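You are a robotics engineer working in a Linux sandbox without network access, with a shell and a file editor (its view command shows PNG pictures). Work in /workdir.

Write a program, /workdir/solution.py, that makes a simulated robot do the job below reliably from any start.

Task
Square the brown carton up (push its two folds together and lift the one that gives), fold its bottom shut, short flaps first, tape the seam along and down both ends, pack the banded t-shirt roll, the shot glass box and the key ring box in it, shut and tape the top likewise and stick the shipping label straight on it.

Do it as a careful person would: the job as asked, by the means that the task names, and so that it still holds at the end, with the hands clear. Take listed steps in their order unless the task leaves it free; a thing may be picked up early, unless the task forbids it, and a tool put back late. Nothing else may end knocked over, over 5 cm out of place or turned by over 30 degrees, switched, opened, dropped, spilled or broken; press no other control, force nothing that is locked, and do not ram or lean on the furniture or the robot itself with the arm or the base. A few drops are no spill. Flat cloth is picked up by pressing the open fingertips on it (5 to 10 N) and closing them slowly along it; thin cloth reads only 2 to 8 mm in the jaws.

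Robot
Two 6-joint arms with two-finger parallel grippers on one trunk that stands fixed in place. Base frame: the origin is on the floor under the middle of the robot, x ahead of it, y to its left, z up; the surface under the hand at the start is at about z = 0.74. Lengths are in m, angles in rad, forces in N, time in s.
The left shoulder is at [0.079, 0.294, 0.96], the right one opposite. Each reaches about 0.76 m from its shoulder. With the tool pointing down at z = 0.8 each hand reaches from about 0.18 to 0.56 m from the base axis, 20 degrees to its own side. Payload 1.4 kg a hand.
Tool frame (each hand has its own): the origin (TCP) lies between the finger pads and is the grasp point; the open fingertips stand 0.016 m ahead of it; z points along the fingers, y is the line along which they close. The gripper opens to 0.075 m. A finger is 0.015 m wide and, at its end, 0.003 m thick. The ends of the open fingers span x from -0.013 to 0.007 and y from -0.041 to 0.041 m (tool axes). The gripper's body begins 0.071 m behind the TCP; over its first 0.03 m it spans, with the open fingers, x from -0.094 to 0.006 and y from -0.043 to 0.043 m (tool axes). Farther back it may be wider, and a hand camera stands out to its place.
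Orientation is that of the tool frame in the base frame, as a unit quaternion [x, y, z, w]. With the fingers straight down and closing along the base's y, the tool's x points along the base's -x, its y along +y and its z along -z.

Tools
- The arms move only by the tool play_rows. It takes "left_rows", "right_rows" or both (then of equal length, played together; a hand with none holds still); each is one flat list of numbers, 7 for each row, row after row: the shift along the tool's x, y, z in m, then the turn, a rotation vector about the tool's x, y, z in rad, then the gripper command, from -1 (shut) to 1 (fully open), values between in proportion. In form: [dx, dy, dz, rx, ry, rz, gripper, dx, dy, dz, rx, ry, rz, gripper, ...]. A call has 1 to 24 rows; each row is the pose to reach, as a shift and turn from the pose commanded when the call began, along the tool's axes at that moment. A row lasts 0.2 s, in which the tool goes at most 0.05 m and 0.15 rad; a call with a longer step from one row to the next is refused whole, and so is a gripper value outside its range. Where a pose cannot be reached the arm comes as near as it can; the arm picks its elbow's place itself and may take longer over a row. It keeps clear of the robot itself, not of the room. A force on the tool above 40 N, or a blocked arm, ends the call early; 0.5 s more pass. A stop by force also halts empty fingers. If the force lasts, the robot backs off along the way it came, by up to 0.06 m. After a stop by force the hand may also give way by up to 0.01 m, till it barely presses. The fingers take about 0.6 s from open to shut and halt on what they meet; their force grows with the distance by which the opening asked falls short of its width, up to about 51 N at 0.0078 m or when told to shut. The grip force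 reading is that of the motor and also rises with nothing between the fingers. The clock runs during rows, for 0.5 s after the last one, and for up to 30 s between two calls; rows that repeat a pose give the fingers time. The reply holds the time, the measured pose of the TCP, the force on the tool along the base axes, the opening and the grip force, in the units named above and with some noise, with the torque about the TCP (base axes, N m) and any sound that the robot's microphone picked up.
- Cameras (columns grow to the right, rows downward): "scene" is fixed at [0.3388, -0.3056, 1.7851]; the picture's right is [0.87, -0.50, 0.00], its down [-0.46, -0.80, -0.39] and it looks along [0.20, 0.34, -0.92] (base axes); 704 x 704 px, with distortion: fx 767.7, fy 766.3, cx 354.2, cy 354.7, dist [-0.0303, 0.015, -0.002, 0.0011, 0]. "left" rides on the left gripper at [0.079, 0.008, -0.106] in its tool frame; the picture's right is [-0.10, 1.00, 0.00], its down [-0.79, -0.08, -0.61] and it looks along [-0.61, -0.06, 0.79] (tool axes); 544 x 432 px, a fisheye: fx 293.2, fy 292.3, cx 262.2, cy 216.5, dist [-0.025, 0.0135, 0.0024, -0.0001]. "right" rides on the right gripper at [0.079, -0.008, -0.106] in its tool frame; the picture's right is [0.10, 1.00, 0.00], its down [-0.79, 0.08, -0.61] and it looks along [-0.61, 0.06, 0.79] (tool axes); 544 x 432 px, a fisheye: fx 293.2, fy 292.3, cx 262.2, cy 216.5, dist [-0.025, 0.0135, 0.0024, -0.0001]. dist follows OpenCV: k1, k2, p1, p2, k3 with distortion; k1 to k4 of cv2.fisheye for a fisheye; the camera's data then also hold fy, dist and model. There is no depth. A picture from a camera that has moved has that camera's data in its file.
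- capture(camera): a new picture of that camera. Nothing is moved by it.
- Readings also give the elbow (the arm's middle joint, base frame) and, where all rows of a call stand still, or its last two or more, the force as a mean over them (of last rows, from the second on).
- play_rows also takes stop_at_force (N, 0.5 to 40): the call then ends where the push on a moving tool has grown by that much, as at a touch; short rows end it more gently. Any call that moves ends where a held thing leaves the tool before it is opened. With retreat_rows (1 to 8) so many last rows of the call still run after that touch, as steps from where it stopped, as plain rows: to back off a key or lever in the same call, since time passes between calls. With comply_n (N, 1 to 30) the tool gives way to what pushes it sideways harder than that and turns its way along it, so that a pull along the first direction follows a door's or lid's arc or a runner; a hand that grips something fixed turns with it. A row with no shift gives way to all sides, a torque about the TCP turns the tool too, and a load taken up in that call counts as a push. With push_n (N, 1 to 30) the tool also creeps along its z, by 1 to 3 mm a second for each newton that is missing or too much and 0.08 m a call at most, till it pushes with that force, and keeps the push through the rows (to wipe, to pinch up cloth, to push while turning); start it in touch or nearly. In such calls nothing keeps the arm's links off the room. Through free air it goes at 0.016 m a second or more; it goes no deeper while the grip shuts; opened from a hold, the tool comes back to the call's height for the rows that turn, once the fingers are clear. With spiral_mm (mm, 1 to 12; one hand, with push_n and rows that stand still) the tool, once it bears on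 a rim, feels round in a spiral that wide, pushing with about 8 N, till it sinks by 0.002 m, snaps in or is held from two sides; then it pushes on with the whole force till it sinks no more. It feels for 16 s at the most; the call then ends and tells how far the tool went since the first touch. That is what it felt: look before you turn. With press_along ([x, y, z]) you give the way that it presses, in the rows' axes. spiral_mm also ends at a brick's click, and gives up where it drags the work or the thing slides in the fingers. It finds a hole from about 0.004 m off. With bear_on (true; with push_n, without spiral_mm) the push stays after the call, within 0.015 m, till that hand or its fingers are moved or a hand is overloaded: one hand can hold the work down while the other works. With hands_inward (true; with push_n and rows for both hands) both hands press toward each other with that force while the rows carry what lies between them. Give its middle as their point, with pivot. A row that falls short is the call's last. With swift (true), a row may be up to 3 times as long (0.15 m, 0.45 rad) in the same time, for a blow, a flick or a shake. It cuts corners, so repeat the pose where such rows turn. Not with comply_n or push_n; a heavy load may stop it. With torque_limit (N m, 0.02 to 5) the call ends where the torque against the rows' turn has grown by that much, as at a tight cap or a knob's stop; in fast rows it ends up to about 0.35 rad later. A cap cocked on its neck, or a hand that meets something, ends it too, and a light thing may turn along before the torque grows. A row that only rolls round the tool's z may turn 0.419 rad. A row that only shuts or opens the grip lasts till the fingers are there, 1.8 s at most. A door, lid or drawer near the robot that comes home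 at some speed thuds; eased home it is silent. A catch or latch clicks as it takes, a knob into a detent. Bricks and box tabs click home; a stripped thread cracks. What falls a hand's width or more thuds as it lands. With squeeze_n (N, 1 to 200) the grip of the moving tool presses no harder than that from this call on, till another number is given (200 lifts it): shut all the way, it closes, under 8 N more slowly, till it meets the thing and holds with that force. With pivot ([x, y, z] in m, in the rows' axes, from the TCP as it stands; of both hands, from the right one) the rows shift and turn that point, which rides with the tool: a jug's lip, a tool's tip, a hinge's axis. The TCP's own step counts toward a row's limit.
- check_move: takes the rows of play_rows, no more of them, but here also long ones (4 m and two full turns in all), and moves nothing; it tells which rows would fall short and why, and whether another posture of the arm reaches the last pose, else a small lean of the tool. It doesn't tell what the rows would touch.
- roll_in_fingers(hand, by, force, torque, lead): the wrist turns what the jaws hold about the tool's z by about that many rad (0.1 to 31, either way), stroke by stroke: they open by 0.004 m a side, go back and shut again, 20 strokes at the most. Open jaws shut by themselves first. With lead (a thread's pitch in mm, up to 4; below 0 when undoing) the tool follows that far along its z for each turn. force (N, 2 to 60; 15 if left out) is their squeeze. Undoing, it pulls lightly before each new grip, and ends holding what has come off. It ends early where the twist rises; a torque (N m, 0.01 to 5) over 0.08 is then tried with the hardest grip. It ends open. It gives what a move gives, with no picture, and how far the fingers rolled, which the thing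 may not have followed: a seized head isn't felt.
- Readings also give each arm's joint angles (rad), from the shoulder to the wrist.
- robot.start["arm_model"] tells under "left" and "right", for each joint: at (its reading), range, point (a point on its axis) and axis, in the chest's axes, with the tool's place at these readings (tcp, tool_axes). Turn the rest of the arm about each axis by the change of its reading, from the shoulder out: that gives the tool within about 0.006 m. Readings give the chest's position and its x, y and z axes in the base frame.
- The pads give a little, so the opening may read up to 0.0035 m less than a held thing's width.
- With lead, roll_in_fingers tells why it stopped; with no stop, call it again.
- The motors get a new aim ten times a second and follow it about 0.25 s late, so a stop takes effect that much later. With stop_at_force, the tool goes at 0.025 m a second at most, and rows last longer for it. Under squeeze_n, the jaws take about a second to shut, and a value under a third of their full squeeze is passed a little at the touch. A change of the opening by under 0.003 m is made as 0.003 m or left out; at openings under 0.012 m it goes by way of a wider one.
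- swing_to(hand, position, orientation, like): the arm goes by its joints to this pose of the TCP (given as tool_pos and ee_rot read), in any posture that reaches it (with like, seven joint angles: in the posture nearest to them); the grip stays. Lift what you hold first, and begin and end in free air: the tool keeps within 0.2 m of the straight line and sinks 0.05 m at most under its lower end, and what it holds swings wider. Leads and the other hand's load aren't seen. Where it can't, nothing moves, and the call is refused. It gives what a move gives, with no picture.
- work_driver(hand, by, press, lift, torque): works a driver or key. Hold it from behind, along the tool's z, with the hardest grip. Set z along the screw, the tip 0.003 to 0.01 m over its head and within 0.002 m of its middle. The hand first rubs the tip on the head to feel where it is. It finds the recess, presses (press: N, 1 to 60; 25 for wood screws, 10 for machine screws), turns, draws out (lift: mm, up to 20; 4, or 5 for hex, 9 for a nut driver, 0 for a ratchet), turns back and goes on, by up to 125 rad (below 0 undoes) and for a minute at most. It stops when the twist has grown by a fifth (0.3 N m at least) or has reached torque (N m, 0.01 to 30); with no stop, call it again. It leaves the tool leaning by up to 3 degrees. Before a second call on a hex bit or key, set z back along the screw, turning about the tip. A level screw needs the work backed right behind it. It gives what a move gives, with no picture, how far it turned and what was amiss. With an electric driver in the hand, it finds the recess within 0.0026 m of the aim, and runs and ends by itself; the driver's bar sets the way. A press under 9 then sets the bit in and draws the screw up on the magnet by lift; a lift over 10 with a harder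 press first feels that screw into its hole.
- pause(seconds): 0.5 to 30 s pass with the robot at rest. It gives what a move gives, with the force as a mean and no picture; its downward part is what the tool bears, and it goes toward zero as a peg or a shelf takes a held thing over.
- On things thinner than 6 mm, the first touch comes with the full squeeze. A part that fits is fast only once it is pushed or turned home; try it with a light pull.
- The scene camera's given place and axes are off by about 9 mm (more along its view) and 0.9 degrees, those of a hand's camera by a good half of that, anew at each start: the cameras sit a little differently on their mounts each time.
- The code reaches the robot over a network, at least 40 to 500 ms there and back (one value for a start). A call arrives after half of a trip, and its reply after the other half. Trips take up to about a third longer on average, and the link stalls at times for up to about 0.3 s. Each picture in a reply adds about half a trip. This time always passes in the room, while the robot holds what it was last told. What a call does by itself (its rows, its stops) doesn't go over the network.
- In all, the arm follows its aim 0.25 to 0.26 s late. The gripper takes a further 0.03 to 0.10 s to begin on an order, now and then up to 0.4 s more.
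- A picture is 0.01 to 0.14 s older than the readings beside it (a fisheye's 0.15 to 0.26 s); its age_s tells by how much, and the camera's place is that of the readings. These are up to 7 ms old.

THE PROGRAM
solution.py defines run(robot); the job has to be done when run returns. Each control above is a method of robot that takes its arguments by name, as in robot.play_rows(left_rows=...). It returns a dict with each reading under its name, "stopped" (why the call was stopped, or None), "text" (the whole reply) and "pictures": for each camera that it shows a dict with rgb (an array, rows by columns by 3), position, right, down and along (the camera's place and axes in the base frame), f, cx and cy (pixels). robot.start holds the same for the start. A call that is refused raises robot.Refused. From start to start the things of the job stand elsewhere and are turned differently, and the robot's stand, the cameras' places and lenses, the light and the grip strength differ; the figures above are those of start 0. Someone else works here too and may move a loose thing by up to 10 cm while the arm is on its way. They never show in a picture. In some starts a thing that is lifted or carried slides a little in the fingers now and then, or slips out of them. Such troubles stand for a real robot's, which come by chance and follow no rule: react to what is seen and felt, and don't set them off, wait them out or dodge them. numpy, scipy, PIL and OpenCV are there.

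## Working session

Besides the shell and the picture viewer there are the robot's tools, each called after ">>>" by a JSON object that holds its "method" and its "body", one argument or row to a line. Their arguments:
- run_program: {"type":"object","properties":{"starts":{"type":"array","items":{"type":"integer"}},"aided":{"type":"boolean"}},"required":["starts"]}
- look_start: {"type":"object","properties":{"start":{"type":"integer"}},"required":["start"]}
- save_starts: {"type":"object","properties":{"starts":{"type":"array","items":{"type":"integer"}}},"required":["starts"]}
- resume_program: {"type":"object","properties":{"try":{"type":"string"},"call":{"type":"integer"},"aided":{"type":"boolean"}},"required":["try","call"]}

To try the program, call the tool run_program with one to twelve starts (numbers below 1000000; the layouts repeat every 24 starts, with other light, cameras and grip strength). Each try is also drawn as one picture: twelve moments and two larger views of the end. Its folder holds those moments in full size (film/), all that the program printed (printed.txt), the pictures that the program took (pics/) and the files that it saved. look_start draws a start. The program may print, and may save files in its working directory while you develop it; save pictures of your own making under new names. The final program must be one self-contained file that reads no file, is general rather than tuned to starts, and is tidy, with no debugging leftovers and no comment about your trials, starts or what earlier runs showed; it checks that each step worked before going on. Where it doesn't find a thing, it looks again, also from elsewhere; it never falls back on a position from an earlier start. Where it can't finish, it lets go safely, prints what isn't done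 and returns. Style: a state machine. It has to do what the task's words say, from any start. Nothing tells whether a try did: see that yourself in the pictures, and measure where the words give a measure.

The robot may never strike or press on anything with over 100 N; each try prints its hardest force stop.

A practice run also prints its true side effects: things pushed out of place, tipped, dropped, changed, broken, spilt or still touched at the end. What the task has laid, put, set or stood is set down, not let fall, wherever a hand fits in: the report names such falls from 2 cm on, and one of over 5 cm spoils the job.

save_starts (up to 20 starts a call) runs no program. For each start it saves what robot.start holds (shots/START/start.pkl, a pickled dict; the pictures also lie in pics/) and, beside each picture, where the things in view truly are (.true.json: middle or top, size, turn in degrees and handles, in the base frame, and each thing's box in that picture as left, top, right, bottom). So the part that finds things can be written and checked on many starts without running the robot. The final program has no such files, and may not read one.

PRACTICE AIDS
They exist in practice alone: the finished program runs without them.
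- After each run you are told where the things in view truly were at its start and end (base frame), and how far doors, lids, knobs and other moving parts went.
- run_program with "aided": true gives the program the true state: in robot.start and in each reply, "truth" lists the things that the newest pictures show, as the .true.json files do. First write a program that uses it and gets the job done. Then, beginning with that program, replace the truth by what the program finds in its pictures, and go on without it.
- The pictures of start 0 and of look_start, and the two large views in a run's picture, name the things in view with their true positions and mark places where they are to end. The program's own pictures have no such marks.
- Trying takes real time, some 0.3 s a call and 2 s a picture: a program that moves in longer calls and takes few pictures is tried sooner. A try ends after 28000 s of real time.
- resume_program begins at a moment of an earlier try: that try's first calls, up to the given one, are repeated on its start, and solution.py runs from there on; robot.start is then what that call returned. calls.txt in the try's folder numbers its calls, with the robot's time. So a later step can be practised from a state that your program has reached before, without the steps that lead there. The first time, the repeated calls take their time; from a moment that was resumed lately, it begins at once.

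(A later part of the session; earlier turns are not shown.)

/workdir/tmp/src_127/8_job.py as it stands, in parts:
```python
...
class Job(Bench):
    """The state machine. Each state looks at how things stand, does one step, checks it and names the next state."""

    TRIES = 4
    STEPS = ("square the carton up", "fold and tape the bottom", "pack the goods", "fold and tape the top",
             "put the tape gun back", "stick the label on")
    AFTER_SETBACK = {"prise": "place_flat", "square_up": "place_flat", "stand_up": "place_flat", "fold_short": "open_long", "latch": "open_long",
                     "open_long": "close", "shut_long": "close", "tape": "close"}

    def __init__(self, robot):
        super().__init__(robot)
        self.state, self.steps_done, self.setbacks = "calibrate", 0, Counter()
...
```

```bash
cd /workdir; dev/build 127:312:322 'STOP_AT=("close",3)' CHECKS=False; for s in 313 317 322; do echo "--- $s"; grep -n -A9 "TROUBLE" runs/127_start$s/log.txt | cut -c1-150 | grep -v "^[0-9]*-==" | head -24; done; grep -h "!!" runs/127_start*/log.txt | cut -c1-150 | head -20
```

```text
resume 127_start312 call 322 ck_0322_pack.pkl
--- 313
22:** TROUBLE park #76 stopped in row 12 (left hand): the held thing left the tool; the commanded pose is now the measured one ['park:1720', 'put_asid
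24-  #84 scene find_thing t-shirt roll [0.335 0.332 0.74 ] yaw 28.5 (0.4s)
25-  #87 left still_there t-shirt roll 0.35 [ 47.3 -48.1 -17.5]
26-  #88 scene still_there t-shirt roll 0.52 [ 16.2 -20.3  40.3]
27-  #90 scene find_thing t-shirt roll [0.29  0.243 0.74 ] yaw -151.6 (0.3s)
28-  #92 left still_there t-shirt roll 0.9 [ 0.  -0.2  0.4]
29-spot t-shirt roll [   0.3     0.32 -180.  ] 0.04 0.35
31-  #101 scene find_thing shot glass box [ 0.588 -0.168  0.74 ] yaw -99.1 (0.3s)
--
33:** TROUBLE park #105 the shot glass box is not in the jaws ['park:1720', 'put_aside:1708', 'pick_up:1345']
35-  #113 scene find_thing shot glass box [ 0.582 -0.167  0.74 ] yaw -99.1 (0.3s)
36-  #115 right still_there shot glass box 0.89 [3.4 2.4 0.3]
37-   >> #118 stopped in row 3 (right hand): the held thing left the tool; the commanded pose is now the measured one
38:** TROUBLE park #120 stopped in row 3 (right hand): the held thing left the tool; the commanded pose is now the measured one ['park:1720', 'put_asi
40-  #128 scene find_thing shot glass box [ 0.582 -0.17   0.74 ] yaw -99.4 (0.3s)
41-  #131 right still_there shot glass box 0.89 [3.5 2.6 0. ]
42-spot shot glass box [ 0.28 -0.32 15.  ] 0.047 0.2
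44-  #140 scene find_thing key ring box [ 0.403 -0.132  0.74 ] yaw -25.5 (0.5s)
45-  #143 right still_there key ring box 0.93 [ 0.9 -0.6 -0.3]
46-spot key ring box [ 0.28 -0.42 60.  ] 0.025 0.23
--- 317
113:** TROUBLE pack #327 stopped in row 5 (left hand): the held thing left the tool; the commanded pose is now the measured one ['pack:2191', 'travel:
115-  #334 scene find_carton c [0.347 0.027 0.793] yaw 6.8 up 1.00 shear 0 flaps [-2.  0.  2. -0.] (2.6s)
116-  #335 scene find_thing t-shirt roll [0.27 0.26 0.74] yaw -130.5 (0.2s)
117-  #339 left still_there t-shirt roll 0.9 [ 0.2 -1.4  0.4]
118-low [ 0.002 -0.002  0.005]
120-  #349 scene find_carton c [0.347 0.027 0.793] yaw 6.7 up 1.00 shear -0 flaps [-2.  0.  2. -0.] (2.7s)
121-  #349 scene find_thing t-shirt roll None (0.5s)
--- 322
28:** TROUBLE park #95 the key ring box is not in the jaws ['park:1720', 'put_aside:1708', 'pick_up:1345']
30-  #103 scene find_thing key ring box [ 0.545 -0.294  0.74 ] yaw 30.5 (0.4s)
31-  #106 right still_there key ring box 0.93 [2.  1.1 0.3]
32-spot key ring box [ 0.32 -0.46  0.  ] 0.034 0.23
35-  #115 scene find_carton c [ 0.419 -0.024  0.751] yaw 80.5 up 0.00 shear 84 flaps [ 0.  0.  0. -0.] (0.6s)
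36-opening room -0.2958 1.3
37-lags [array([-0., -2.,  0.]), array([ 1.,  1., -0.])]
```

>>> {"method": "resume_program", "body": {
  "try": "127_start312",
  "call": 322
}}

```text
start 312: the program ran to its end; ended at 840 s after 23 calls; force stops 0; side effects: none; picture: runs/128_start312/film.png
truly, at the start (base frame, m): banded t-shirt roll middle [0.368, 0.309, 0.76], turned 27.0 degrees; brown carton inside top [0.519, 0.143, 0.818], turned -118.0 degrees; shot glass box middle [0.532, -0.226, 0.762], turned -144.0 degrees; key ring box middle [0.299, -0.115, 0.753], turned 166.0 degrees; shipping label middle [0.698, -0.099, 0.815], turned -119.0 degrees; brown carton right bottom flap middle [0.4, 0.003, 0.744], turned to -0.0 degrees (shut 90.0, open 0.0); brown carton back bottom flap middle [0.41, 0.031, 0.751], turned to 0.0 degrees (shut 90.0, open 0.0); brown carton right wall middle [0.475, -0.037, 0.744], turned to 2.0 degrees (shut 90.0, open 0.0); brown carton front bottom flap middle [0.48, 0.164, 0.742], turned to 0.0 degrees (shut 90.0, open 0.0); brown carton left bottom flap middle [0.497, 0.189, 0.748], turned to 0.0 degrees (shut 90.0, open 0.0); brown carton back wall middle [0.489, -0.01, 0.751], turned to 178.0 degrees (shut 90.0, open 0.0); brown carton back top flap middle [0.568, -0.051, 0.751], turned to 0.0 degrees (shut 90.0, open 0.0); silicone wrap middle [0.472, -0.315, 0.772], turned -90.0 degrees; brown carton left wall middle [0.573, 0.149, 0.748], turned to 2.0 degrees (shut 90.0, open 0.0); silicone wrap middle [0.555, -0.315, 0.772], turned -90.0 degrees; folded printed t-shirt middle [0.388, 0.566, 0.792], turned -90.0 degrees
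truly, at the end (base frame, m): brown carton middle [0.351, 0.101, 0.792], turned 8.0 degrees; banded t-shirt roll middle [0.371, -0.018, 0.767], turned 5.0 degrees; brown carton inside top [0.361, 0.025, 0.748], turned 8.0 degrees; shot glass box middle [0.357, 0.054, 0.77], turned -172.0 degrees; key ring box middle [0.353, 0.049, 0.805], turned -170.0 degrees; shipping label middle [0.698, -0.099, 0.815], turned -119.0 degrees; brown carton front top flap middle [0.351, 0.101, 0.881], turned to -0.2 degrees (shut 90.0, open 0.0); brown carton back top flap middle [0.372, -0.051, 0.881], turned to 1.0 degrees (shut 90.0, open 0.0); silicone wrap middle [0.472, -0.315, 0.772], turned -90.0 degrees; silicone wrap middle [0.472, -0.398, 0.772], turned -90.0 degrees; brown carton left top flap middle [0.255, 0.01, 0.877], turned to 0.0 degrees (shut 90.0, open 0.0); brown carton right top flap middle [0.467, 0.039, 0.877], turned to -0.1 degrees (shut 90.0, open 0.0); brown carton back wall middle [0.372, -0.051, 0.792], turned to 90.3 degrees (shut 90.0, open 0.0); red tape gun middle [0.537, 0.347, 0.769], turned 80.0 degrees; folded printed t-shirt middle [0.388, 0.566, 0.792], turned -90.0 degrees; silicone wrap middle [0.555, -0.315, 0.772], turned -90.0 degrees
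truly, parts that move: brown carton right bottom flap turns from 90 (shut) to 0 (open) degrees: -0 at the start, -0.1 to 94.5 on the way, 89.8 at the end; brown carton back bottom flap turns from 90 (shut) to 0 (open) degrees: 0 at the start, -7 to 90.3 on the way, 90.1 at the end; brown carton right wall turns from 90 (shut) to 0 (open) degrees: 2 at the start, 2 to 135 on the way, 89.7 at the end; brown carton front bottom flap turns from 90 (shut) to 0 (open) degrees: 0 at the start, -6.6 to 90.3 on the way, 90.1 at the end; brown carton left bottom flap turns from 90 (shut) to 0 (open) degrees: 0 at the start, -1.8 to 97.5 on the way, 89.8 at the end; brown carton back wall turns from 90 (shut) to 0 (open) degrees: 178 at the start, 45 to 178 on the way, 90.3 at the end; brown carton back top flap turns from 90 (shut) to 0 (open) degrees: 0 at the start, -1.7 to 3.6 on the way, 1 at the end; brown carton left wall turns from 90 (shut) to 0 (open) degrees: 2 at the start, 2 to 135 on the way, 89.7 at the end
```

```bash
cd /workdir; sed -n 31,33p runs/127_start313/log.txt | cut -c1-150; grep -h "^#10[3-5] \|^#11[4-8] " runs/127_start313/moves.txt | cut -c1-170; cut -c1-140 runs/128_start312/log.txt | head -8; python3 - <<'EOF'
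import glob,re,collections
import numpy as np
for key,pat in (('slid',r'^slid (\S+)'),('ledge',r'^ledge (\S+)'),('pin',r'^pin (\S+)'),('top',r'^top (\S+)'),('far edge',r'^far edge (\S+)'),('taped',r'^taped (\S+)'),('lean',r'^lean (\S+)')):
    v=[float(m.group(1)) for f in glob.glob('/workdir/runs/127_*/log.txt') for l in open(f) if (m:=re.match(pat,l))]
    print(key,len(v),np.round(np.percentile(v,[0,25,50,75,100]),4))
EOF
grep -h "^sounds" runs/127_*/log.txt | sort | uniq -c | sort -rn | head; grep -h "^held" runs/127_*/log.txt | cut -c1-80 | head -24 | paste - - 
```

```text
  #101 scene find_thing shot glass box [ 0.588 -0.168  0.74 ] yaw -99.1 (0.3s)
  #104 right still_there shot glass box 0.88 [5.5 1.9 0. ]
** TROUBLE park #105 the shot glass box is not in the jaws ['park:1720', 'put_aside:1708', 'pick_up:1345']
#103 park 1720 r 13 at [ 587 -169  836] F [-8 -2 -2] q [0.18 1.15 0.   0.61 1.32 1.59 1.92] gap 0.065 miss 2
#105 park 1720 r 4 at [ 578 -169  784] F [5 1 6] q [0.18 1.18 0.   0.76 1.18 1.58 1.91] gap 0.0645 miss 15
#114 park 1720 r 15 at [ 569 -166  838] F [-7 -2  1] q [0.21 0.82 0.   1.24 0.86 1.65 1.95] gap 0.065 miss 2
#116 park 1720 r 4 at [ 580 -166  773] F [-4  0  0] q [0.21 0.96 0.   1.24 0.72 1.65 1.95] gap 0.065 miss 2
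#117 park 1720 r 5 at [ 583 -166  775] F [1 0 0] q [0.2  0.96 0.   1.24 0.71 1.65 1.94] gap 0.048 miss 3
#118 park 1720 r 3 at [ 582 -165  835] F [-8 -2 -1] q [0.21 0.87 0.   1.15 0.88 1.65 1.95] gap 0.0135 miss 3
== pack #322 t=784
  #323 scene find_carton c [0.357 0.022 0.793] yaw 6.8 up 1.00 shear -0 flaps [-2. -1.  5.  1.] (2.1s)
  #325 scene find_thing key ring box None (2.4s)
  #328 scene find_thing key ring box None (2.7s)
  #331 right find_thing key ring box [ 0.282 -0.422  0.74 ] yaw -135.1 (1.1s)
  #335 right still_there key ring box 0.93 [ 0.1  0.6 -0.3]
low [-0.001 -0.001  0.001]
== pack #343 t=836
slid 12 [0.0047 0.0058 0.0062 0.0065 0.0078]
ledge 12 [0.0013 0.0014 0.0016 0.0018 0.0022]
pin 12 [-0.0029 -0.0014 -0.0004  0.0011  0.0015]
top 23 [-0.006  -0.004  -0.0029 -0.0014  0.0047]
far edge 23 [0.225 0.23  0.23  0.23  0.235]
taped 23 [1. 1. 1. 1. 1.]
lean 23 [72. 74. 76. 76. 76.]
      7 sounds Counter({'rip': 12, 'snap': 1})
      4 sounds Counter({'rip': 13, 'snap': 1})
      4 sounds Counter({'rip': 12})
      3 sounds Counter({'rip': 13})
      2 sounds Counter({'rip': 14, 'snap': 1})
      1 sounds Counter({'rip': 14})
      1 sounds Counter({'rip': 11})
      1 sounds Counter({'rip': 11, 'snap': 1})
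held [-0.026  0.016] [-0.004 -0.003]	held [-0.023  0.018] [-0.005 -0.004]
held [-0.022  0.018] [-0.007 -0.006]	held [-0.024  0.018] [-0.004 -0.003]
held [-0.023  0.018] [-0.006 -0.005]	held [-0.024  0.018] [-0.005 -0.004]
held [-0.024  0.017] [-0.007 -0.006]	held [-0.025  0.016] [-0.005 -0.005]
held [-0.024  0.017] [-0.008 -0.007]	held [-0.024  0.018] [-0.005 -0.004]
held [-0.024  0.016] [-0.006 -0.006]	held [-0.025  0.017] [-0.006 -0.005]
held [-0.025  0.016] [-0.008 -0.007]	held [-0.024  0.018] [-0.005 -0.004]
held [-0.025  0.016] [-0.006 -0.005]	held [-0.024  0.017] [-0.005 -0.004]
held [-0.021  0.019] [-0.008 -0.006]	held [-0.022  0.019] [-0.006 -0.005]
held [-0.026  0.015] [-0.008 -0.007]	held [-0.022  0.02 ] [-0.007 -0.006]
held [-0.025  0.015] [-0.009 -0.008]	held [-0.024  0.018] [-0.005 -0.003]
held [-0.025  0.015] [-0.006 -0.005]	
```

```bash
cd /workdir && for s in 314 315 316 318; do echo $s $(grep -n "snap\|^sounds\|^== tape\|^taped" runs/127_start$s/log.txt | cut -c1-60 | sed 's/^[0-9]*://; s/Counter//; s/   >> //' | tr '\n' '|'); done; ls runs/127_start314/film | head -20
```

```text
314 == tape #252 t=592|sounds ({'rip': 12})|#288 heard: snap|taped 1.0|== tape #440 t=1063|#474 heard: snap|sounds ({'rip': 12, 'snap': 1})|taped 1.0|
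315 == tape #250 t=593|sounds ({'rip': 13})|#286 heard: snap|taped 1.0|== tape #437 t=1060|#471 heard: snap|sounds ({'rip': 12, 'snap': 1})|taped 1.0|
316 == tape #265 t=579|#299 heard: snap|sounds ({'rip': 11, 'snap': 1})|taped 1.0|== tape #453 t=1006|sounds ({'rip': 11})|#489 heard: snap|taped 1.0|
318 == tape #277 t=612|#311 heard: snap|sounds ({'rip': 12, 'snap': 1})|taped 1.0|== tape #465 t=1042|#499 heard: snap|sounds ({'rip': 12, 'snap': 1})|taped 1.0|
00_0s.png
01_156s.png
02_317s.png
03_474s.png
04_681s.png
05_823s.png
06_865s.png
07_990s.png
08_1120s.png
09_1202s.png
10_1227s.png
11_1275s.png
```

View /workdir/runs/127_start315/film.png

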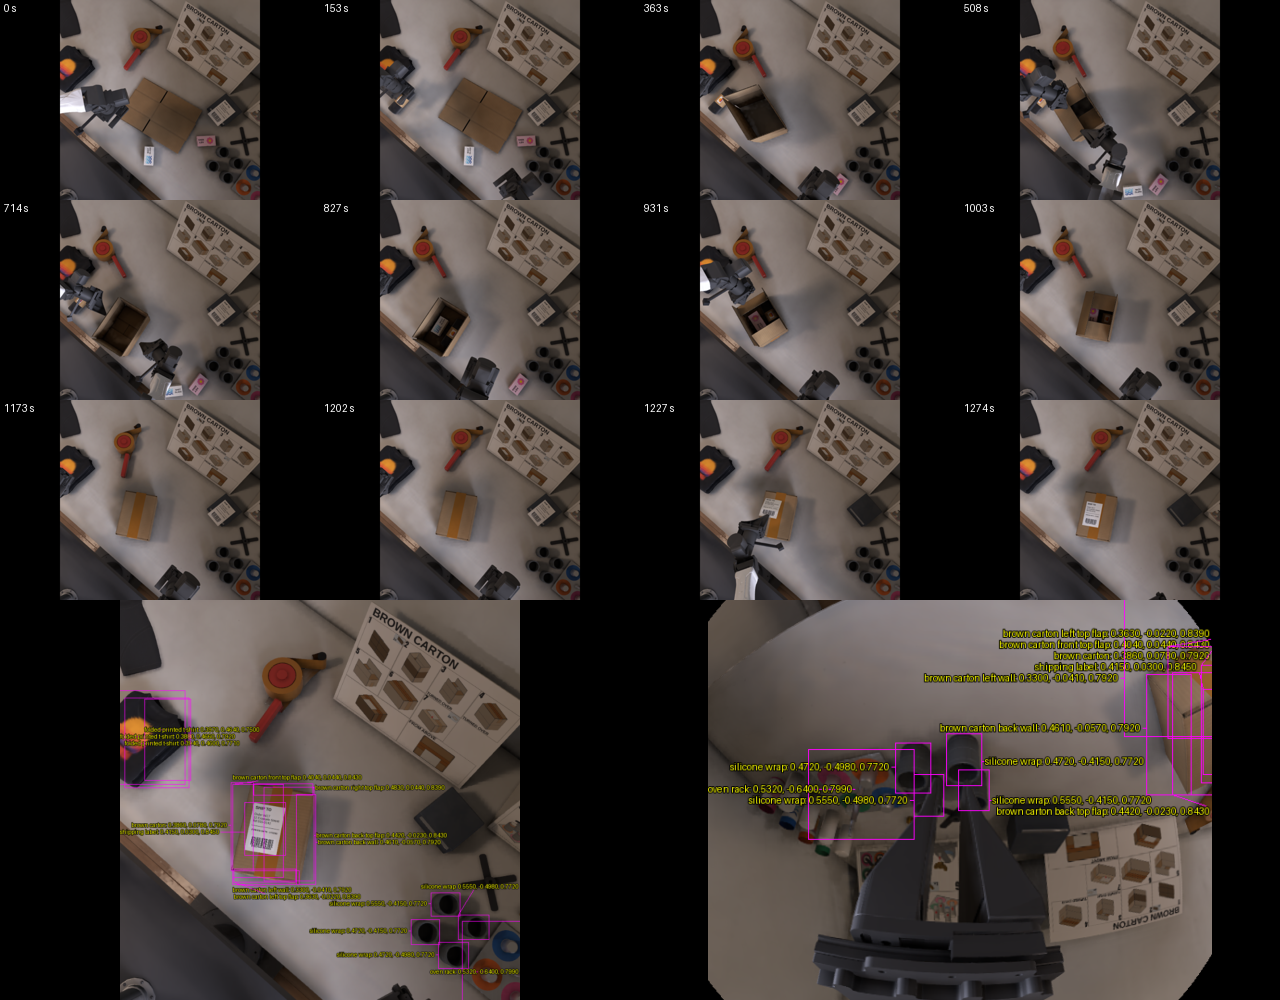

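```bash
cd /workdir && sed -i 's/    TRIES = 4/    TRIES = 5/' src/8_job.py && dev/final && cp solution.py tmp/release_128.py && dev/build CHECKS=False
```

```text
2266 lines; longest 159 ; never read: ['_', '__doc__']
```

>>> {"method": "run_program", "body": {
  "starts": [324,325,326,327,328,329,330,331,332,333,334,335]
}}

```text
start 324: the program ran to its end; ended at 1331 s after 579 calls; force stops 0; side effects: none; picture: runs/129_start324/film.png
truly, at the start (base frame, m): banded t-shirt roll middle [0.302, 0.196, 0.76], turned -132.0 degrees; brown carton inside top [0.461, -0.014, 0.818], turned -98.0 degrees; shot glass box middle [0.69, -0.098, 0.762], turned 157.0 degrees; key ring box middle [0.31, -0.321, 0.753], turned -178.0 degrees; shipping label middle [0.664, -0.368, 0.815], turned -101.0 degrees; brown carton back bottom flap middle [0.397, -0.156, 0.751], turned to 0.0 degrees (shut 90.0, open 0.0); brown carton back wall middle [0.485, -0.168, 0.751], turned to 178.0 degrees (shut 90.0, open 0.0); brown carton left bottom flap middle [0.425, 0.022, 0.748], turned to 0.0 degrees (shut 90.0, open 0.0); brown carton front bottom flap middle [0.417, -0.008, 0.742], turned to 0.0 degrees (shut 90.0, open 0.0); brown carton left wall middle [0.509, 0.01, 0.748], turned to 2.0 degrees (shut 90.0, open 0.0); brown carton back top flap middle [0.573, -0.18, 0.751], turned to 0.0 degrees (shut 90.0, open 0.0); brown carton front top flap middle [0.593, -0.032, 0.742], turned to 0.0 degrees (shut 90.0, open 0.0); brown carton left top flap middle [0.593, -0.001, 0.748], turned to 0.0 degrees (shut 90.0, open 0.0); silicone wrap middle [0.472, -0.465, 0.772], turned -90.0 degrees; folded printed t-shirt middle [0.388, 0.416, 0.792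], turned -90.0 degrees; folded printed t-shirt middle [0.394, 0.41, 0.771], turned -89.0 degrees
truly, at the end (base frame, m): brown carton middle [0.38, 0.074, 0.792], turned 29.0 degrees; shipping label middle [0.408, 0.025, 0.845], turned -62.0 degrees; folded printed t-shirt middle [0.388, 0.416, 0.792], turned -90.0 degrees; folded printed t-shirt middle [0.394, 0.41, 0.771], turned -89.0 degrees; folded printed t-shirt middle [0.397, 0.414, 0.75], turned -91.0 degrees; silicone wrap middle [0.472, -0.465, 0.772], turned -90.0 degrees; silicone wrap middle [0.472, -0.548, 0.772], turned -90.0 degrees; silicone wrap middle [0.555, -0.465, 0.772], turned -90.0 degrees; silicone wrap middle [0.555, -0.548, 0.772], turned -90.0 degrees; brown carton left top flap middle [0.357, -0.026, 0.839], turned to 89.9 degrees (shut 90.0, open 0.0); brown carton front top flap middle [0.398, 0.04, 0.843], turned to 90.2 degrees (shut 90.0, open 0.0); brown carton left wall middle [0.323, -0.045, 0.792], turned to 89.7 degrees (shut 90.0, open 0.0); brown carton back top flap middle [0.436, -0.028, 0.843], turned to 90.1 degrees (shut 90.0, open 0.0); brown carton back wall middle [0.454, -0.061, 0.792], turned to 90.3 degrees (shut 90.0, open 0.0); brown carton right top flap middle [0.478, 0.039, 0.839], turned to 89.9 degrees (shut 90.0, open 0.0)
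truly, parts that move: brown carton back bottom flap turns from 90 (shut) to 0 (open) degrees: 0 at the start, -11.8 to 90.3 on the way, 90 at the end; brown carton back wall turns from 90 (shut) to 0 (open) degrees: 178 at the start, 45 to 178 on the way, 90.3 at the end; brown carton left bottom flap turns from 90 (shut) to 0 (open) degrees: 0 at the start, -2.3 to 96.3 on the way, 89.7 at the end; brown carton front bottom flap turns from 90 (shut) to 0 (open) degrees: 0 at the start, -7.1 to 90.3 on the way, 90 at the end; brown carton left wall turns from 90 (shut) to 0 (open) degrees: 2 at the start, 2 to 135 on the way, 89.7 at the end; brown carton back top flap turns from 90 (shut) to 0 (open) degrees: 0 at the start, -1.9 to 90.3 on the way, 90.1 at the end; brown carton front top flap turns from 90 (shut) to 0 (open) degrees: 0 at the start, -2.9 to 90.3 on the way, 90.2 at the end; brown carton left top flap turns from 90 (shut) to 0 (open) degrees: 0 at the start, 0 to 95.7 on the way, 89.9 at the end
park: the shot glass box is not in the jaws
prise: the fingers have missed the ledge

start 325: the program ran to its end; ended at 1381 s after 542 calls; force stops 0; side effects: none; picture: runs/129_start325/film.png
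truly, at the start (base frame, m): banded t-shirt roll middle [0.314, 0.216, 0.76], turned -97.0 degrees; brown carton inside top [0.496, 0.183, 0.818], turned -98.0 degrees; shot glass box middle [0.525, -0.204, 0.762], turned -136.0 degrees; key ring box middle [0.378, -0.249, 0.753], turned 62.0 degrees; shipping label middle [0.637, -0.191, 0.815], turned -101.0 degrees; brown carton front bottom flap middle [0.452, 0.189, 0.742], turned to 0.0 degrees (shut 90.0, open 0.0); brown carton left bottom flap middle [0.46, 0.218, 0.748], turned to 0.0 degrees (shut 90.0, open 0.0); brown carton back bottom flap middle [0.431, 0.04, 0.751], turned to 0.0 degrees (shut 90.0, open 0.0); silicone wrap middle [0.472, -0.398, 0.772], turned -90.0 degrees; brown carton right bottom flap middle [0.43, 0.01, 0.744], turned to -0.0 degrees (shut 90.0, open 0.0); brown carton left wall middle [0.544, 0.206, 0.748], turned to 2.0 degrees (shut 90.0, open 0.0); silicone wrap middle [0.472, -0.315, 0.772], turned -90.0 degrees; brown carton back wall middle [0.519, 0.028, 0.751], turned to 178.0 degrees (shut 90.0, open 0.0); brown carton right wall middle [0.515, -0.002, 0.744], turned to 2.0 degrees (shut 90.0, open 0.0); silicone wrap middle [0.555, -0.398, 0.772], turned -90.0 degrees; oven rack middle [0.532, -0.54, 0.799], turned -90.0 degrees
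truly, at the end (base frame, m): brown carton middle [0.388, 0.079, 0.792], turned 28.0 degrees; shipping label middle [0.415, 0.03, 0.845], turned -61.0 degrees; silicone wrap middle [0.472, -0.398, 0.772], turned -90.0 degrees; folded printed t-shirt middle [0.388, 0.566, 0.792], turned -90.0 degrees; silicone wrap middle [0.472, -0.315, 0.772], turned -90.0 degrees; folded printed t-shirt middle [0.394, 0.56, 0.771], turned -89.0 degrees; folded printed t-shirt middle [0.397, 0.565, 0.75], turned -91.0 degrees; silicone wrap middle [0.555, -0.398, 0.772], turned -90.0 degrees; silicone wrap middle [0.555, -0.315, 0.772], turned -90.0 degrees; oven rack middle [0.532, -0.54, 0.799], turned -90.0 degrees; brown carton front top flap middle [0.406, 0.045, 0.843], turned to 90.2 degrees (shut 90.0, open 0.0); brown carton left wall middle [0.331, -0.039, 0.792], turned to 89.6 degrees (shut 90.0, open 0.0); brown carton left top flap middle [0.364, -0.021, 0.839], turned to 89.9 degrees (shut 90.0, open 0.0); white shot glass middle [0.467, -0.676, 0.78], turned -90.0 degrees; brown carton back top flap middle [0.443, -0.022, 0.843], turned to 90.1 degrees (shut 90.0, open 0.0); brown carton back wall middle [0.462, -0.056, 0.792], turned to 90.4 degrees (shut 90.0, open 0.0)
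truly, parts that move: brown carton front bottom flap turns from 90 (shut) to 0 (open) degrees: 0 at the start, -6.7 to 90.3 on the way, 90 at the end; brown carton left bottom flap turns from 90 (shut) to 0 (open) degrees: 0 at the start, -0.6 to 97.2 on the way, 89.7 at the end; brown carton back bottom flap turns from 90 (shut) to 0 (open) degrees: 0 at the start, -7.5 to 90.3 on the way, 90 at the end; brown carton right bottom flap turns from 90 (shut) to 0 (open) degrees: -0 at the start, -0.5 to 91.6 on the way, 89.7 at the end; brown carton left wall turns from 90 (shut) to 0 (open) degrees: 2 at the start, 2 to 135 on the way, 89.6 at the end; brown carton back wall turns from 90 (shut) to 0 (open) degrees: 178 at the start, 45 to 178 on the way, 90.4 at the end; brown carton right wall turns from 90 (shut) to 0 (open) degrees: 2 at the start, 2 to 135 on the way, 89.6 at the end; brown carton back top flap turns from 90 (shut) to 0 (open) degrees: 0 at the start, -2 to 90.3 on the way, 90.1 at the end

start 326: the program ran to its end; ended at 1191 s after 558 calls; force stops 0; side effects: none; picture: runs/129_start326/film.png
truly, at the start (base frame, m): banded t-shirt roll middle [0.453, 0.376, 0.76], turned 15.0 degrees; brown carton inside top [0.418, 0.174, 0.818], turned -88.0 degrees; shot glass box middle [0.525, -0.192, 0.762], turned -73.0 degrees; key ring box middle [0.381, -0.274, 0.753], turned 41.0 degrees; shipping label middle [0.641, -0.197, 0.815], turned -86.0 degrees; brown carton left bottom flap middle [0.377, 0.202, 0.748], turned to 0.0 degrees (shut 90.0, open 0.0); brown carton front bottom flap middle [0.374, 0.172, 0.742], turned to 0.0 degrees (shut 90.0, open 0.0); brown carton left wall middle [0.462, 0.205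, 0.748], turned to 2.0 degrees (shut 90.0, open 0.0); brown carton back bottom flap middle [0.38, 0.022, 0.751], turned to 0.0 degrees (shut 90.0, open 0.0); silicone wrap middle [0.472, -0.398, 0.772], turned -90.0 degrees; brown carton left top flap middle [0.547, 0.209, 0.748], turned to 0.0 degrees (shut 90.0, open 0.0); brown carton front top flap middle [0.552, 0.179, 0.742], turned to 0.0 degrees (shut 90.0, open 0.0); brown carton right bottom flap middle [0.385, -0.008, 0.744], turned to -0.0 degrees (shut 90.0, open 0.0); brown carton back wall middle [0.468, 0.025, 0.751], turned to 178.0 degrees (shut 90.0, open 0.0); silicone wrap middle [0.472, -0.315, 0.772], turned -90.0 degrees; brown carton right wall middle [0.47, -0.005, 0.744], turned to 2.0 degrees (shut 90.0, open 0.0)
truly, at the end (base frame, m): brown carton middle [0.384, 0.071, 0.792], turned 28.0 degrees; shipping label middle [0.413, 0.021, 0.845], turned -62.0 degrees; silicone wrap middle [0.472, -0.398, 0.772], turned -90.0 degrees; silicone wrap middle [0.472, -0.315, 0.772], turned -90.0 degrees; folded printed t-shirt middle [0.388, 0.566, 0.792], turned -90.0 degrees; folded printed t-shirt middle [0.394, 0.56, 0.771], turned -89.0 degrees; folded printed t-shirt middle [0.397, 0.565, 0.75], turned -91.0 degrees; silicone wrap middle [0.555, -0.398, 0.772], turned -90.0 degrees; silicone wrap middle [0.555, -0.315, 0.772], turned -90.0 degrees; oven rack middle [0.532, -0.54, 0.799], turned -90.0 degrees; brown carton left top flap middle [0.36, -0.029, 0.839], turned to 89.9 degrees (shut 90.0, open 0.0); brown carton left wall middle [0.327, -0.047, 0.792], turned to 89.6 degrees (shut 90.0, open 0.0); brown carton front top flap middle [0.402, 0.037, 0.843], turned to 90.2 degrees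 (shut 90.0, open 0.0); white shot glass middle [0.467, -0.676, 0.78], turned -90.0 degrees; brown carton back top flap middle [0.44, -0.03, 0.843], turned to 90.1 degrees (shut 90.0, open 0.0); brown carton back wall middle [0.458, -0.064, 0.792], turned to 90.4 degrees (shut 90.0, open 0.0)
truly, parts that move: brown carton left bottom flap turns from 90 (shut) to 0 (open) degrees: 0 at the start, -1 to 97 on the way, 89.7 at the end; brown carton front bottom flap turns from 90 (shut) to 0 (open) degrees: 0 at the start, -8.1 to 90.3 on the way, 90 at the end; brown carton left wall turns from 90 (shut) to 0 (open) degrees: 2 at the start, 2 to 135 on the way, 89.6 at the end; brown carton back bottom flap turns from 90 (shut) to 0 (open) degrees: 0 at the start, -7.1 to 90.3 on the way, 90 at the end; brown carton left top flap turns from 90 (shut) to 0 (open) degrees: 0 at the start, 0 to 90.4 on the way, 89.9 at the end; brown carton front top flap turns from 90 (shut) to 0 (open) degrees: 0 at the start, -2.4 to 90.3 on the way, 90.2 at the end; brown carton right bottom flap turns from 90 (shut) to 0 (open) degrees: -0 at the start, -0.1 to 91.7 on the way, 89.7 at the end; brown carton back wall turns from 90 (shut) to 0 (open) degrees: 178 at the start, 45 to 178 on the way, 90.4 at the end
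pack: the key ring box is not in the jaws

start 327: the program ran to its end; ended at 1153 s after 583 calls; force stops 0; side effects: none; picture: runs/129_start327/film.png
truly, at the start (base frame, m): brown carton middle [0.503, 0.026, 0.742], turned -90.0 degrees; banded t-shirt roll middle [0.332, 0.227, 0.76], turned -179.0 degrees; brown carton inside top [0.459, 0.026, 0.818], turned -90.0 degrees; shot glass box middle [0.433, -0.299, 0.762], turned -111.0 degrees; key ring box middle [0.256, -0.221, 0.753], turned -169.0 degrees; shipping label middle [0.619, -0.3, 0.815], turned -80.0 degrees; brown carton right bottom flap middle [0.417, -0.154, 0.744], turned to -0.0 degrees (shut 90.0, open 0.0); brown carton back bottom flap middle [0.414, -0.124, 0.751], turned to 0.0 degrees (shut 90.0, open 0.0); brown carton back wall middle [0.502, -0.124, 0.751], turned to 178.0 degrees (shut 90.0, open 0.0); silicone wrap middle [0.422, -0.415, 0.772], turned -90.0 degrees; brown carton left bottom flap middle [0.419, 0.056, 0.748], turned to 0.0 degrees (shut 90.0, open 0.0); brown carton front bottom flap middle [0.415, 0.026, 0.742], turned to 0.0 degrees (shut 90.0, open 0.0); silicone wrap middle [0.505, -0.415, 0.772], turned -90.0 degrees; brown carton back top flap middle [0.591, -0.125, 0.751], turned to 0.0 degrees (shut 90.0, open 0.0); brown carton left wall middle [0.504, 0.056, 0.748], turned to 2.0 degrees (shut 90.0, open 0.0); silicone wrap middle [0.422, -0.498, 0.772], turned -90.0 degrees
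truly, at the end (base frame, m): brown carton middle [0.384, 0.069, 0.792], turned 29.0 degrees; shipping label middle [0.41, 0.022, 0.845], turned -61.0 degrees; folded printed t-shirt middle [0.338, 0.466, 0.792], turned -90.0 degrees; folded printed t-shirt middle [0.344, 0.46, 0.771], turned -89.0 degrees; silicone wrap middle [0.422, -0.415, 0.772], turned -90.0 degrees; folded printed t-shirt middle [0.347, 0.464, 0.75], turned -91.0 degrees; silicone wrap middle [0.422, -0.498, 0.772], turned -90.0 degrees; silicone wrap middle [0.505, -0.415, 0.772], turned -90.0 degrees; silicone wrap middle [0.505, -0.498, 0.772], turned -90.0 degrees; brown carton left top flap middle [0.36, -0.031, 0.839], turned to 89.9 degrees (shut 90.0, open 0.0); brown carton left wall middle [0.327, -0.049, 0.792], turned to 89.8 degrees (shut 90.0, open 0.0); oven rack middle [0.482, -0.64, 0.799], turned -90.0 degrees; brown carton front top flap middle [0.402, 0.036, 0.843], turned to 90.2 degrees (shut 90.0, open 0.0); brown carton back top flap middle [0.439, -0.032, 0.843], turned to 90.0 degrees (shut 90.0, open 0.0); brown carton back wall middle [0.458, -0.066, 0.792], turned to 90.2 degrees (shut 90.0, open 0.0); label feeder middle [0.645, -0.295, 0.777], turned -80.0 degrees
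truly, parts that move: brown carton right bottom flap turns from 90 (shut) to 0 (open) degrees: -0 at the start, -0 to 90.2 on the way, 89.7 at the end; brown carton back bottom flap turns from 90 (shut) to 0 (open) degrees: 0 at the start, -12.4 to 90.3 on the way, 90 at the end; brown carton back wall turns from 90 (shut) to 0 (open) degrees: 178 at the start, 45 to 178 on the way, 90.2 at the end; brown carton left bottom flap turns from 90 (shut) to 0 (open) degrees: 0 at the start, -1.6 to 94.9 on the way, 89.7 at the end; brown carton front bottom flap turns from 90 (shut) to 0 (open) degrees: 0 at the start, -9.8 to 90.3 on the way, 90 at the end; brown carton back top flap turns from 90 (shut) to 0 (open) degrees: 0 at the start, -2.4 to 90.3 on the way, 90 at the end; brown carton left wall turns from 90 (shut) to 0 (open) degrees: 2 at the start, 2 to 135 on the way, 89.8 at the end; brown carton left top flap turns from 90 (shut) to 0 (open) degrees: 0 at the start, 0 to 90 on the way, 89.9 at the end
tape: the tape does not take hold

start 328: the program ran to its end; ended at 1377 s after 561 calls; force stops 0; side effects: none; picture: runs/129_start328/film.png
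truly, at the start (base frame, m): banded t-shirt roll middle [0.351, 0.254, 0.76], turned -142.0 degrees; brown carton inside top [0.47, 0.09, 0.818], turned -86.0 degrees; shot glass box middle [0.503, -0.232, 0.762], turned -102.0 degrees; key ring box middle [0.281, -0.107, 0.753], turned -89.0 degrees; shipping label middle [0.648, -0.232, 0.815], turned -63.0 degrees; silicone wrap middle [0.422, -0.448, 0.772], turned -90.0 degrees; silicone wrap middle [0.422, -0.365, 0.772], turned -90.0 degrees; silicone wrap middle [0.505, -0.448, 0.772], turned -90.0 degrees; oven rack middle [0.482, -0.59, 0.799], turned -90.0 degrees; brown carton left bottom flap middle [0.427, 0.117, 0.748], turned to 0.0 degrees (shut 90.0, open 0.0); white shot glass middle [0.417, -0.726, 0.78], turned -90.0 degrees; brown carton front bottom flap middle [0.426, 0.087, 0.742], turned to 0.0 degrees (shut 90.0, open 0.0); silicone wrap middle [0.505, -0.365, 0.772], turned -90.0 degrees; brown carton left wall middle [0.512, 0.123, 0.748], turned to 2.0 degrees (shut 90.0, open 0.0); brown carton back bottom flap middle [0.436, -0.063, 0.751], turned to 0.0 degrees (shut 90.0, open 0.0); white shot glass middle [0.563, -0.726, 0.78], turned -90.0 degrees
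truly, at the end (base frame, m): brown carton middle [0.393, 0.088, 0.866], turned -153.0 degrees; banded t-shirt roll middle [0.303, 0.317, 0.76], turned 180.0 degrees; brown carton inside top [0.427, 0.02, 0.911], turned -153.0 degrees; shot glass box middle [0.284, -0.316, 0.762], turned -165.0 degrees; key ring box middle [0.262, -0.419, 0.753], turned 105.0 degrees; shipping label middle [0.648, -0.232, 0.815], turned -63.0 degrees; brown carton back bottom flap middle [0.444, -0.015, 0.917], turned to 90.2 degrees (shut 90.0, open 0.0); brown carton front bottom flap middle [0.41, 0.054, 0.917], turned to 90.2 degrees (shut 90.0, open 0.0); brown carton left bottom flap middle [0.488, 0.05, 0.913], turned to 89.9 degrees (shut 90.0, open 0.0); brown carton right bottom flap middle [0.365, -0.011, 0.913], turned to 89.9 degrees (shut 90.0, open 0.0); brown carton back wall middle [0.461, -0.049, 0.866], turned to 90.4 degrees (shut 90.0, open 0.0); brown carton left wall middle [0.522, 0.067, 0.866], turned to 89.6 degrees (shut 90.0, open 0.0); brown carton right wall middle [0.331, -0.029, 0.866], turned to 89.6 degrees (shut 90.0, open 0.0); brown carton back top flap middle [0.46, -0.048, 0.778], turned to 1.9 degrees (shut 90.0, open 0.0); brown carton left top flap middle [0.522, 0.067, 0.782], turned to 0.0 degrees (shut 90.0, open 0.0); brown carton front top flap middle [0.393, 0.088, 0.778], turned to -0.2 degrees (shut 90.0, open 0.0)
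truly, parts that move: brown carton left bottom flap turns from 90 (shut) to 0 (open) degrees: 0 at the start, -2.2 to 96.3 on the way, 89.9 at the end; brown carton front bottom flap turns from 90 (shut) to 0 (open) degrees: 0 at the start, -6.9 to 90.3 on the way, 90.2 at the end; brown carton left wall turns from 90 (shut) to 0 (open) degrees: 2 at the start, 2 to 135 on the way, 89.6 at the end; brown carton back bottom flap turns from 90 (shut) to 0 (open) degrees: 0 at the start, -7.6 to 90.3 on the way, 90.2 at the end; brown carton right bottom flap turns from 90 (shut) to 0 (open) degrees: -0 at the start, -0 to 93.1 on the way, 89.9 at the end; brown carton back wall turns from 90 (shut) to 0 (open) degrees: 178 at the start, 45 to 178 on the way, 90.4 at the end; brown carton right wall turns from 90 (shut) to 0 (open) degrees: 2 at the start, 2 to 135 on the way, 89.6 at the end; brown carton back top flap turns from 90 (shut) to 0 (open) degrees: 0 at the start, -1.8 to 7 on the way, 1.9 at the end
tape: stopped in row 7 (left hand): the held thing left the tool; the commanded pose is now the measured one
tape: the left hand cannot reach
tape: the left hand cannot reach
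tape: the left hand cannot reach
tape: the left hand cannot reach
Not done: fold and tape the bottom; pack the goods; fold and tape the top; put the tape gun back; stick the label on

start 329: the program ran to its end; ended at 1206 s after 565 calls; force stops 0; side effects: none; picture: runs/129_start329/film.png
truly, at the start (base frame, m): banded t-shirt roll middle [0.424, 0.263, 0.76], turned 152.0 degrees; brown carton inside top [0.435, 0.057, 0.818], turned -132.0 degrees; shot glass box middle [0.54, -0.283, 0.762], turned -83.0 degrees; key ring box middle [0.415, -0.288, 0.753], turned 166.0 degrees; shipping label middle [0.656, -0.201, 0.815], turned -120.0 degrees; brown carton right top flap middle [0.412, -0.164, 0.744], turned to -0.0 degrees (shut 90.0, open 0.0); brown carton right wall middle [0.349, -0.107, 0.744], turned to 2.0 degrees (shut 90.0, open 0.0); brown carton back top flap middle [0.435, -0.144, 0.751], turned to 0.0 degrees (shut 90.0, open 0.0); brown carton front bottom flap middle [0.402, 0.086, 0.742], turned to 0.0 degrees (shut 90.0, open 0.0); brown carton back wall middle [0.369, -0.085, 0.751], turned to 178.0 degrees (shut 90.0, open 0.0); brown carton left bottom flap middle [0.425, 0.106, 0.748], turned to 0.0 degrees (shut 90.0, open 0.0); brown carton back bottom flap middle [0.303, -0.025, 0.751], turned to 0.0 degrees (shut 90.0, open 0.0); brown carton right bottom flap middle [0.285, -0.051, 0.744], turned to -0.0 degrees (shut 90.0, open 0.0); brown carton left wall middle [0.489, 0.05, 0.748], turned to 2.0 degrees (shut 90.0, open 0.0); silicone wrap middle [0.472, -0.415, 0.772], turned -90.0 degrees; brown carton front top flap middle [0.535, -0.032, 0.742], turned to 0.0 degrees (shut 90.0, open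 0.0)
truly, at the end (base frame, m): brown carton middle [0.383, 0.084, 0.792], turned 27.0 degrees; shipping label middle [0.409, 0.038, 0.846], turned -62.0 degrees; folded printed t-shirt middle [0.388, 0.466, 0.792], turned -90.0 degrees; folded printed t-shirt middle [0.394, 0.46, 0.771], turned -89.0 degrees; folded printed t-shirt middle [0.397, 0.464, 0.75], turned -91.0 degrees; silicone wrap middle [0.472, -0.415, 0.772], turned -90.0 degrees; silicone wrap middle [0.472, -0.498, 0.772], turned -90.0 degrees; silicone wrap middle [0.555, -0.415, 0.772], turned -90.0 degrees; silicone wrap middle [0.555, -0.498, 0.772], turned -90.0 degrees; brown carton front top flap middle [0.401, 0.05, 0.843], turned to 90.2 degrees (shut 90.0, open 0.0); brown carton left top flap middle [0.358, -0.015, 0.839], turned to 89.9 degrees (shut 90.0, open 0.0); brown carton left wall middle [0.324, -0.033, 0.792], turned to 89.7 degrees (shut 90.0, open 0.0); brown carton right top flap middle [0.48, 0.048, 0.839], turned to 89.9 degrees (shut 90.0, open 0.0); brown carton back top flap middle [0.437, -0.018, 0.843], turned to 90.1 degrees (shut 90.0, open 0.0); brown carton back wall middle [0.454, -0.052, 0.792], turned to 90.3 degrees (shut 90.0, open 0.0); brown carton right wall middle [0.514, 0.065, 0.792], turned to 89.7 degrees (shut 90.0, open 0.0)
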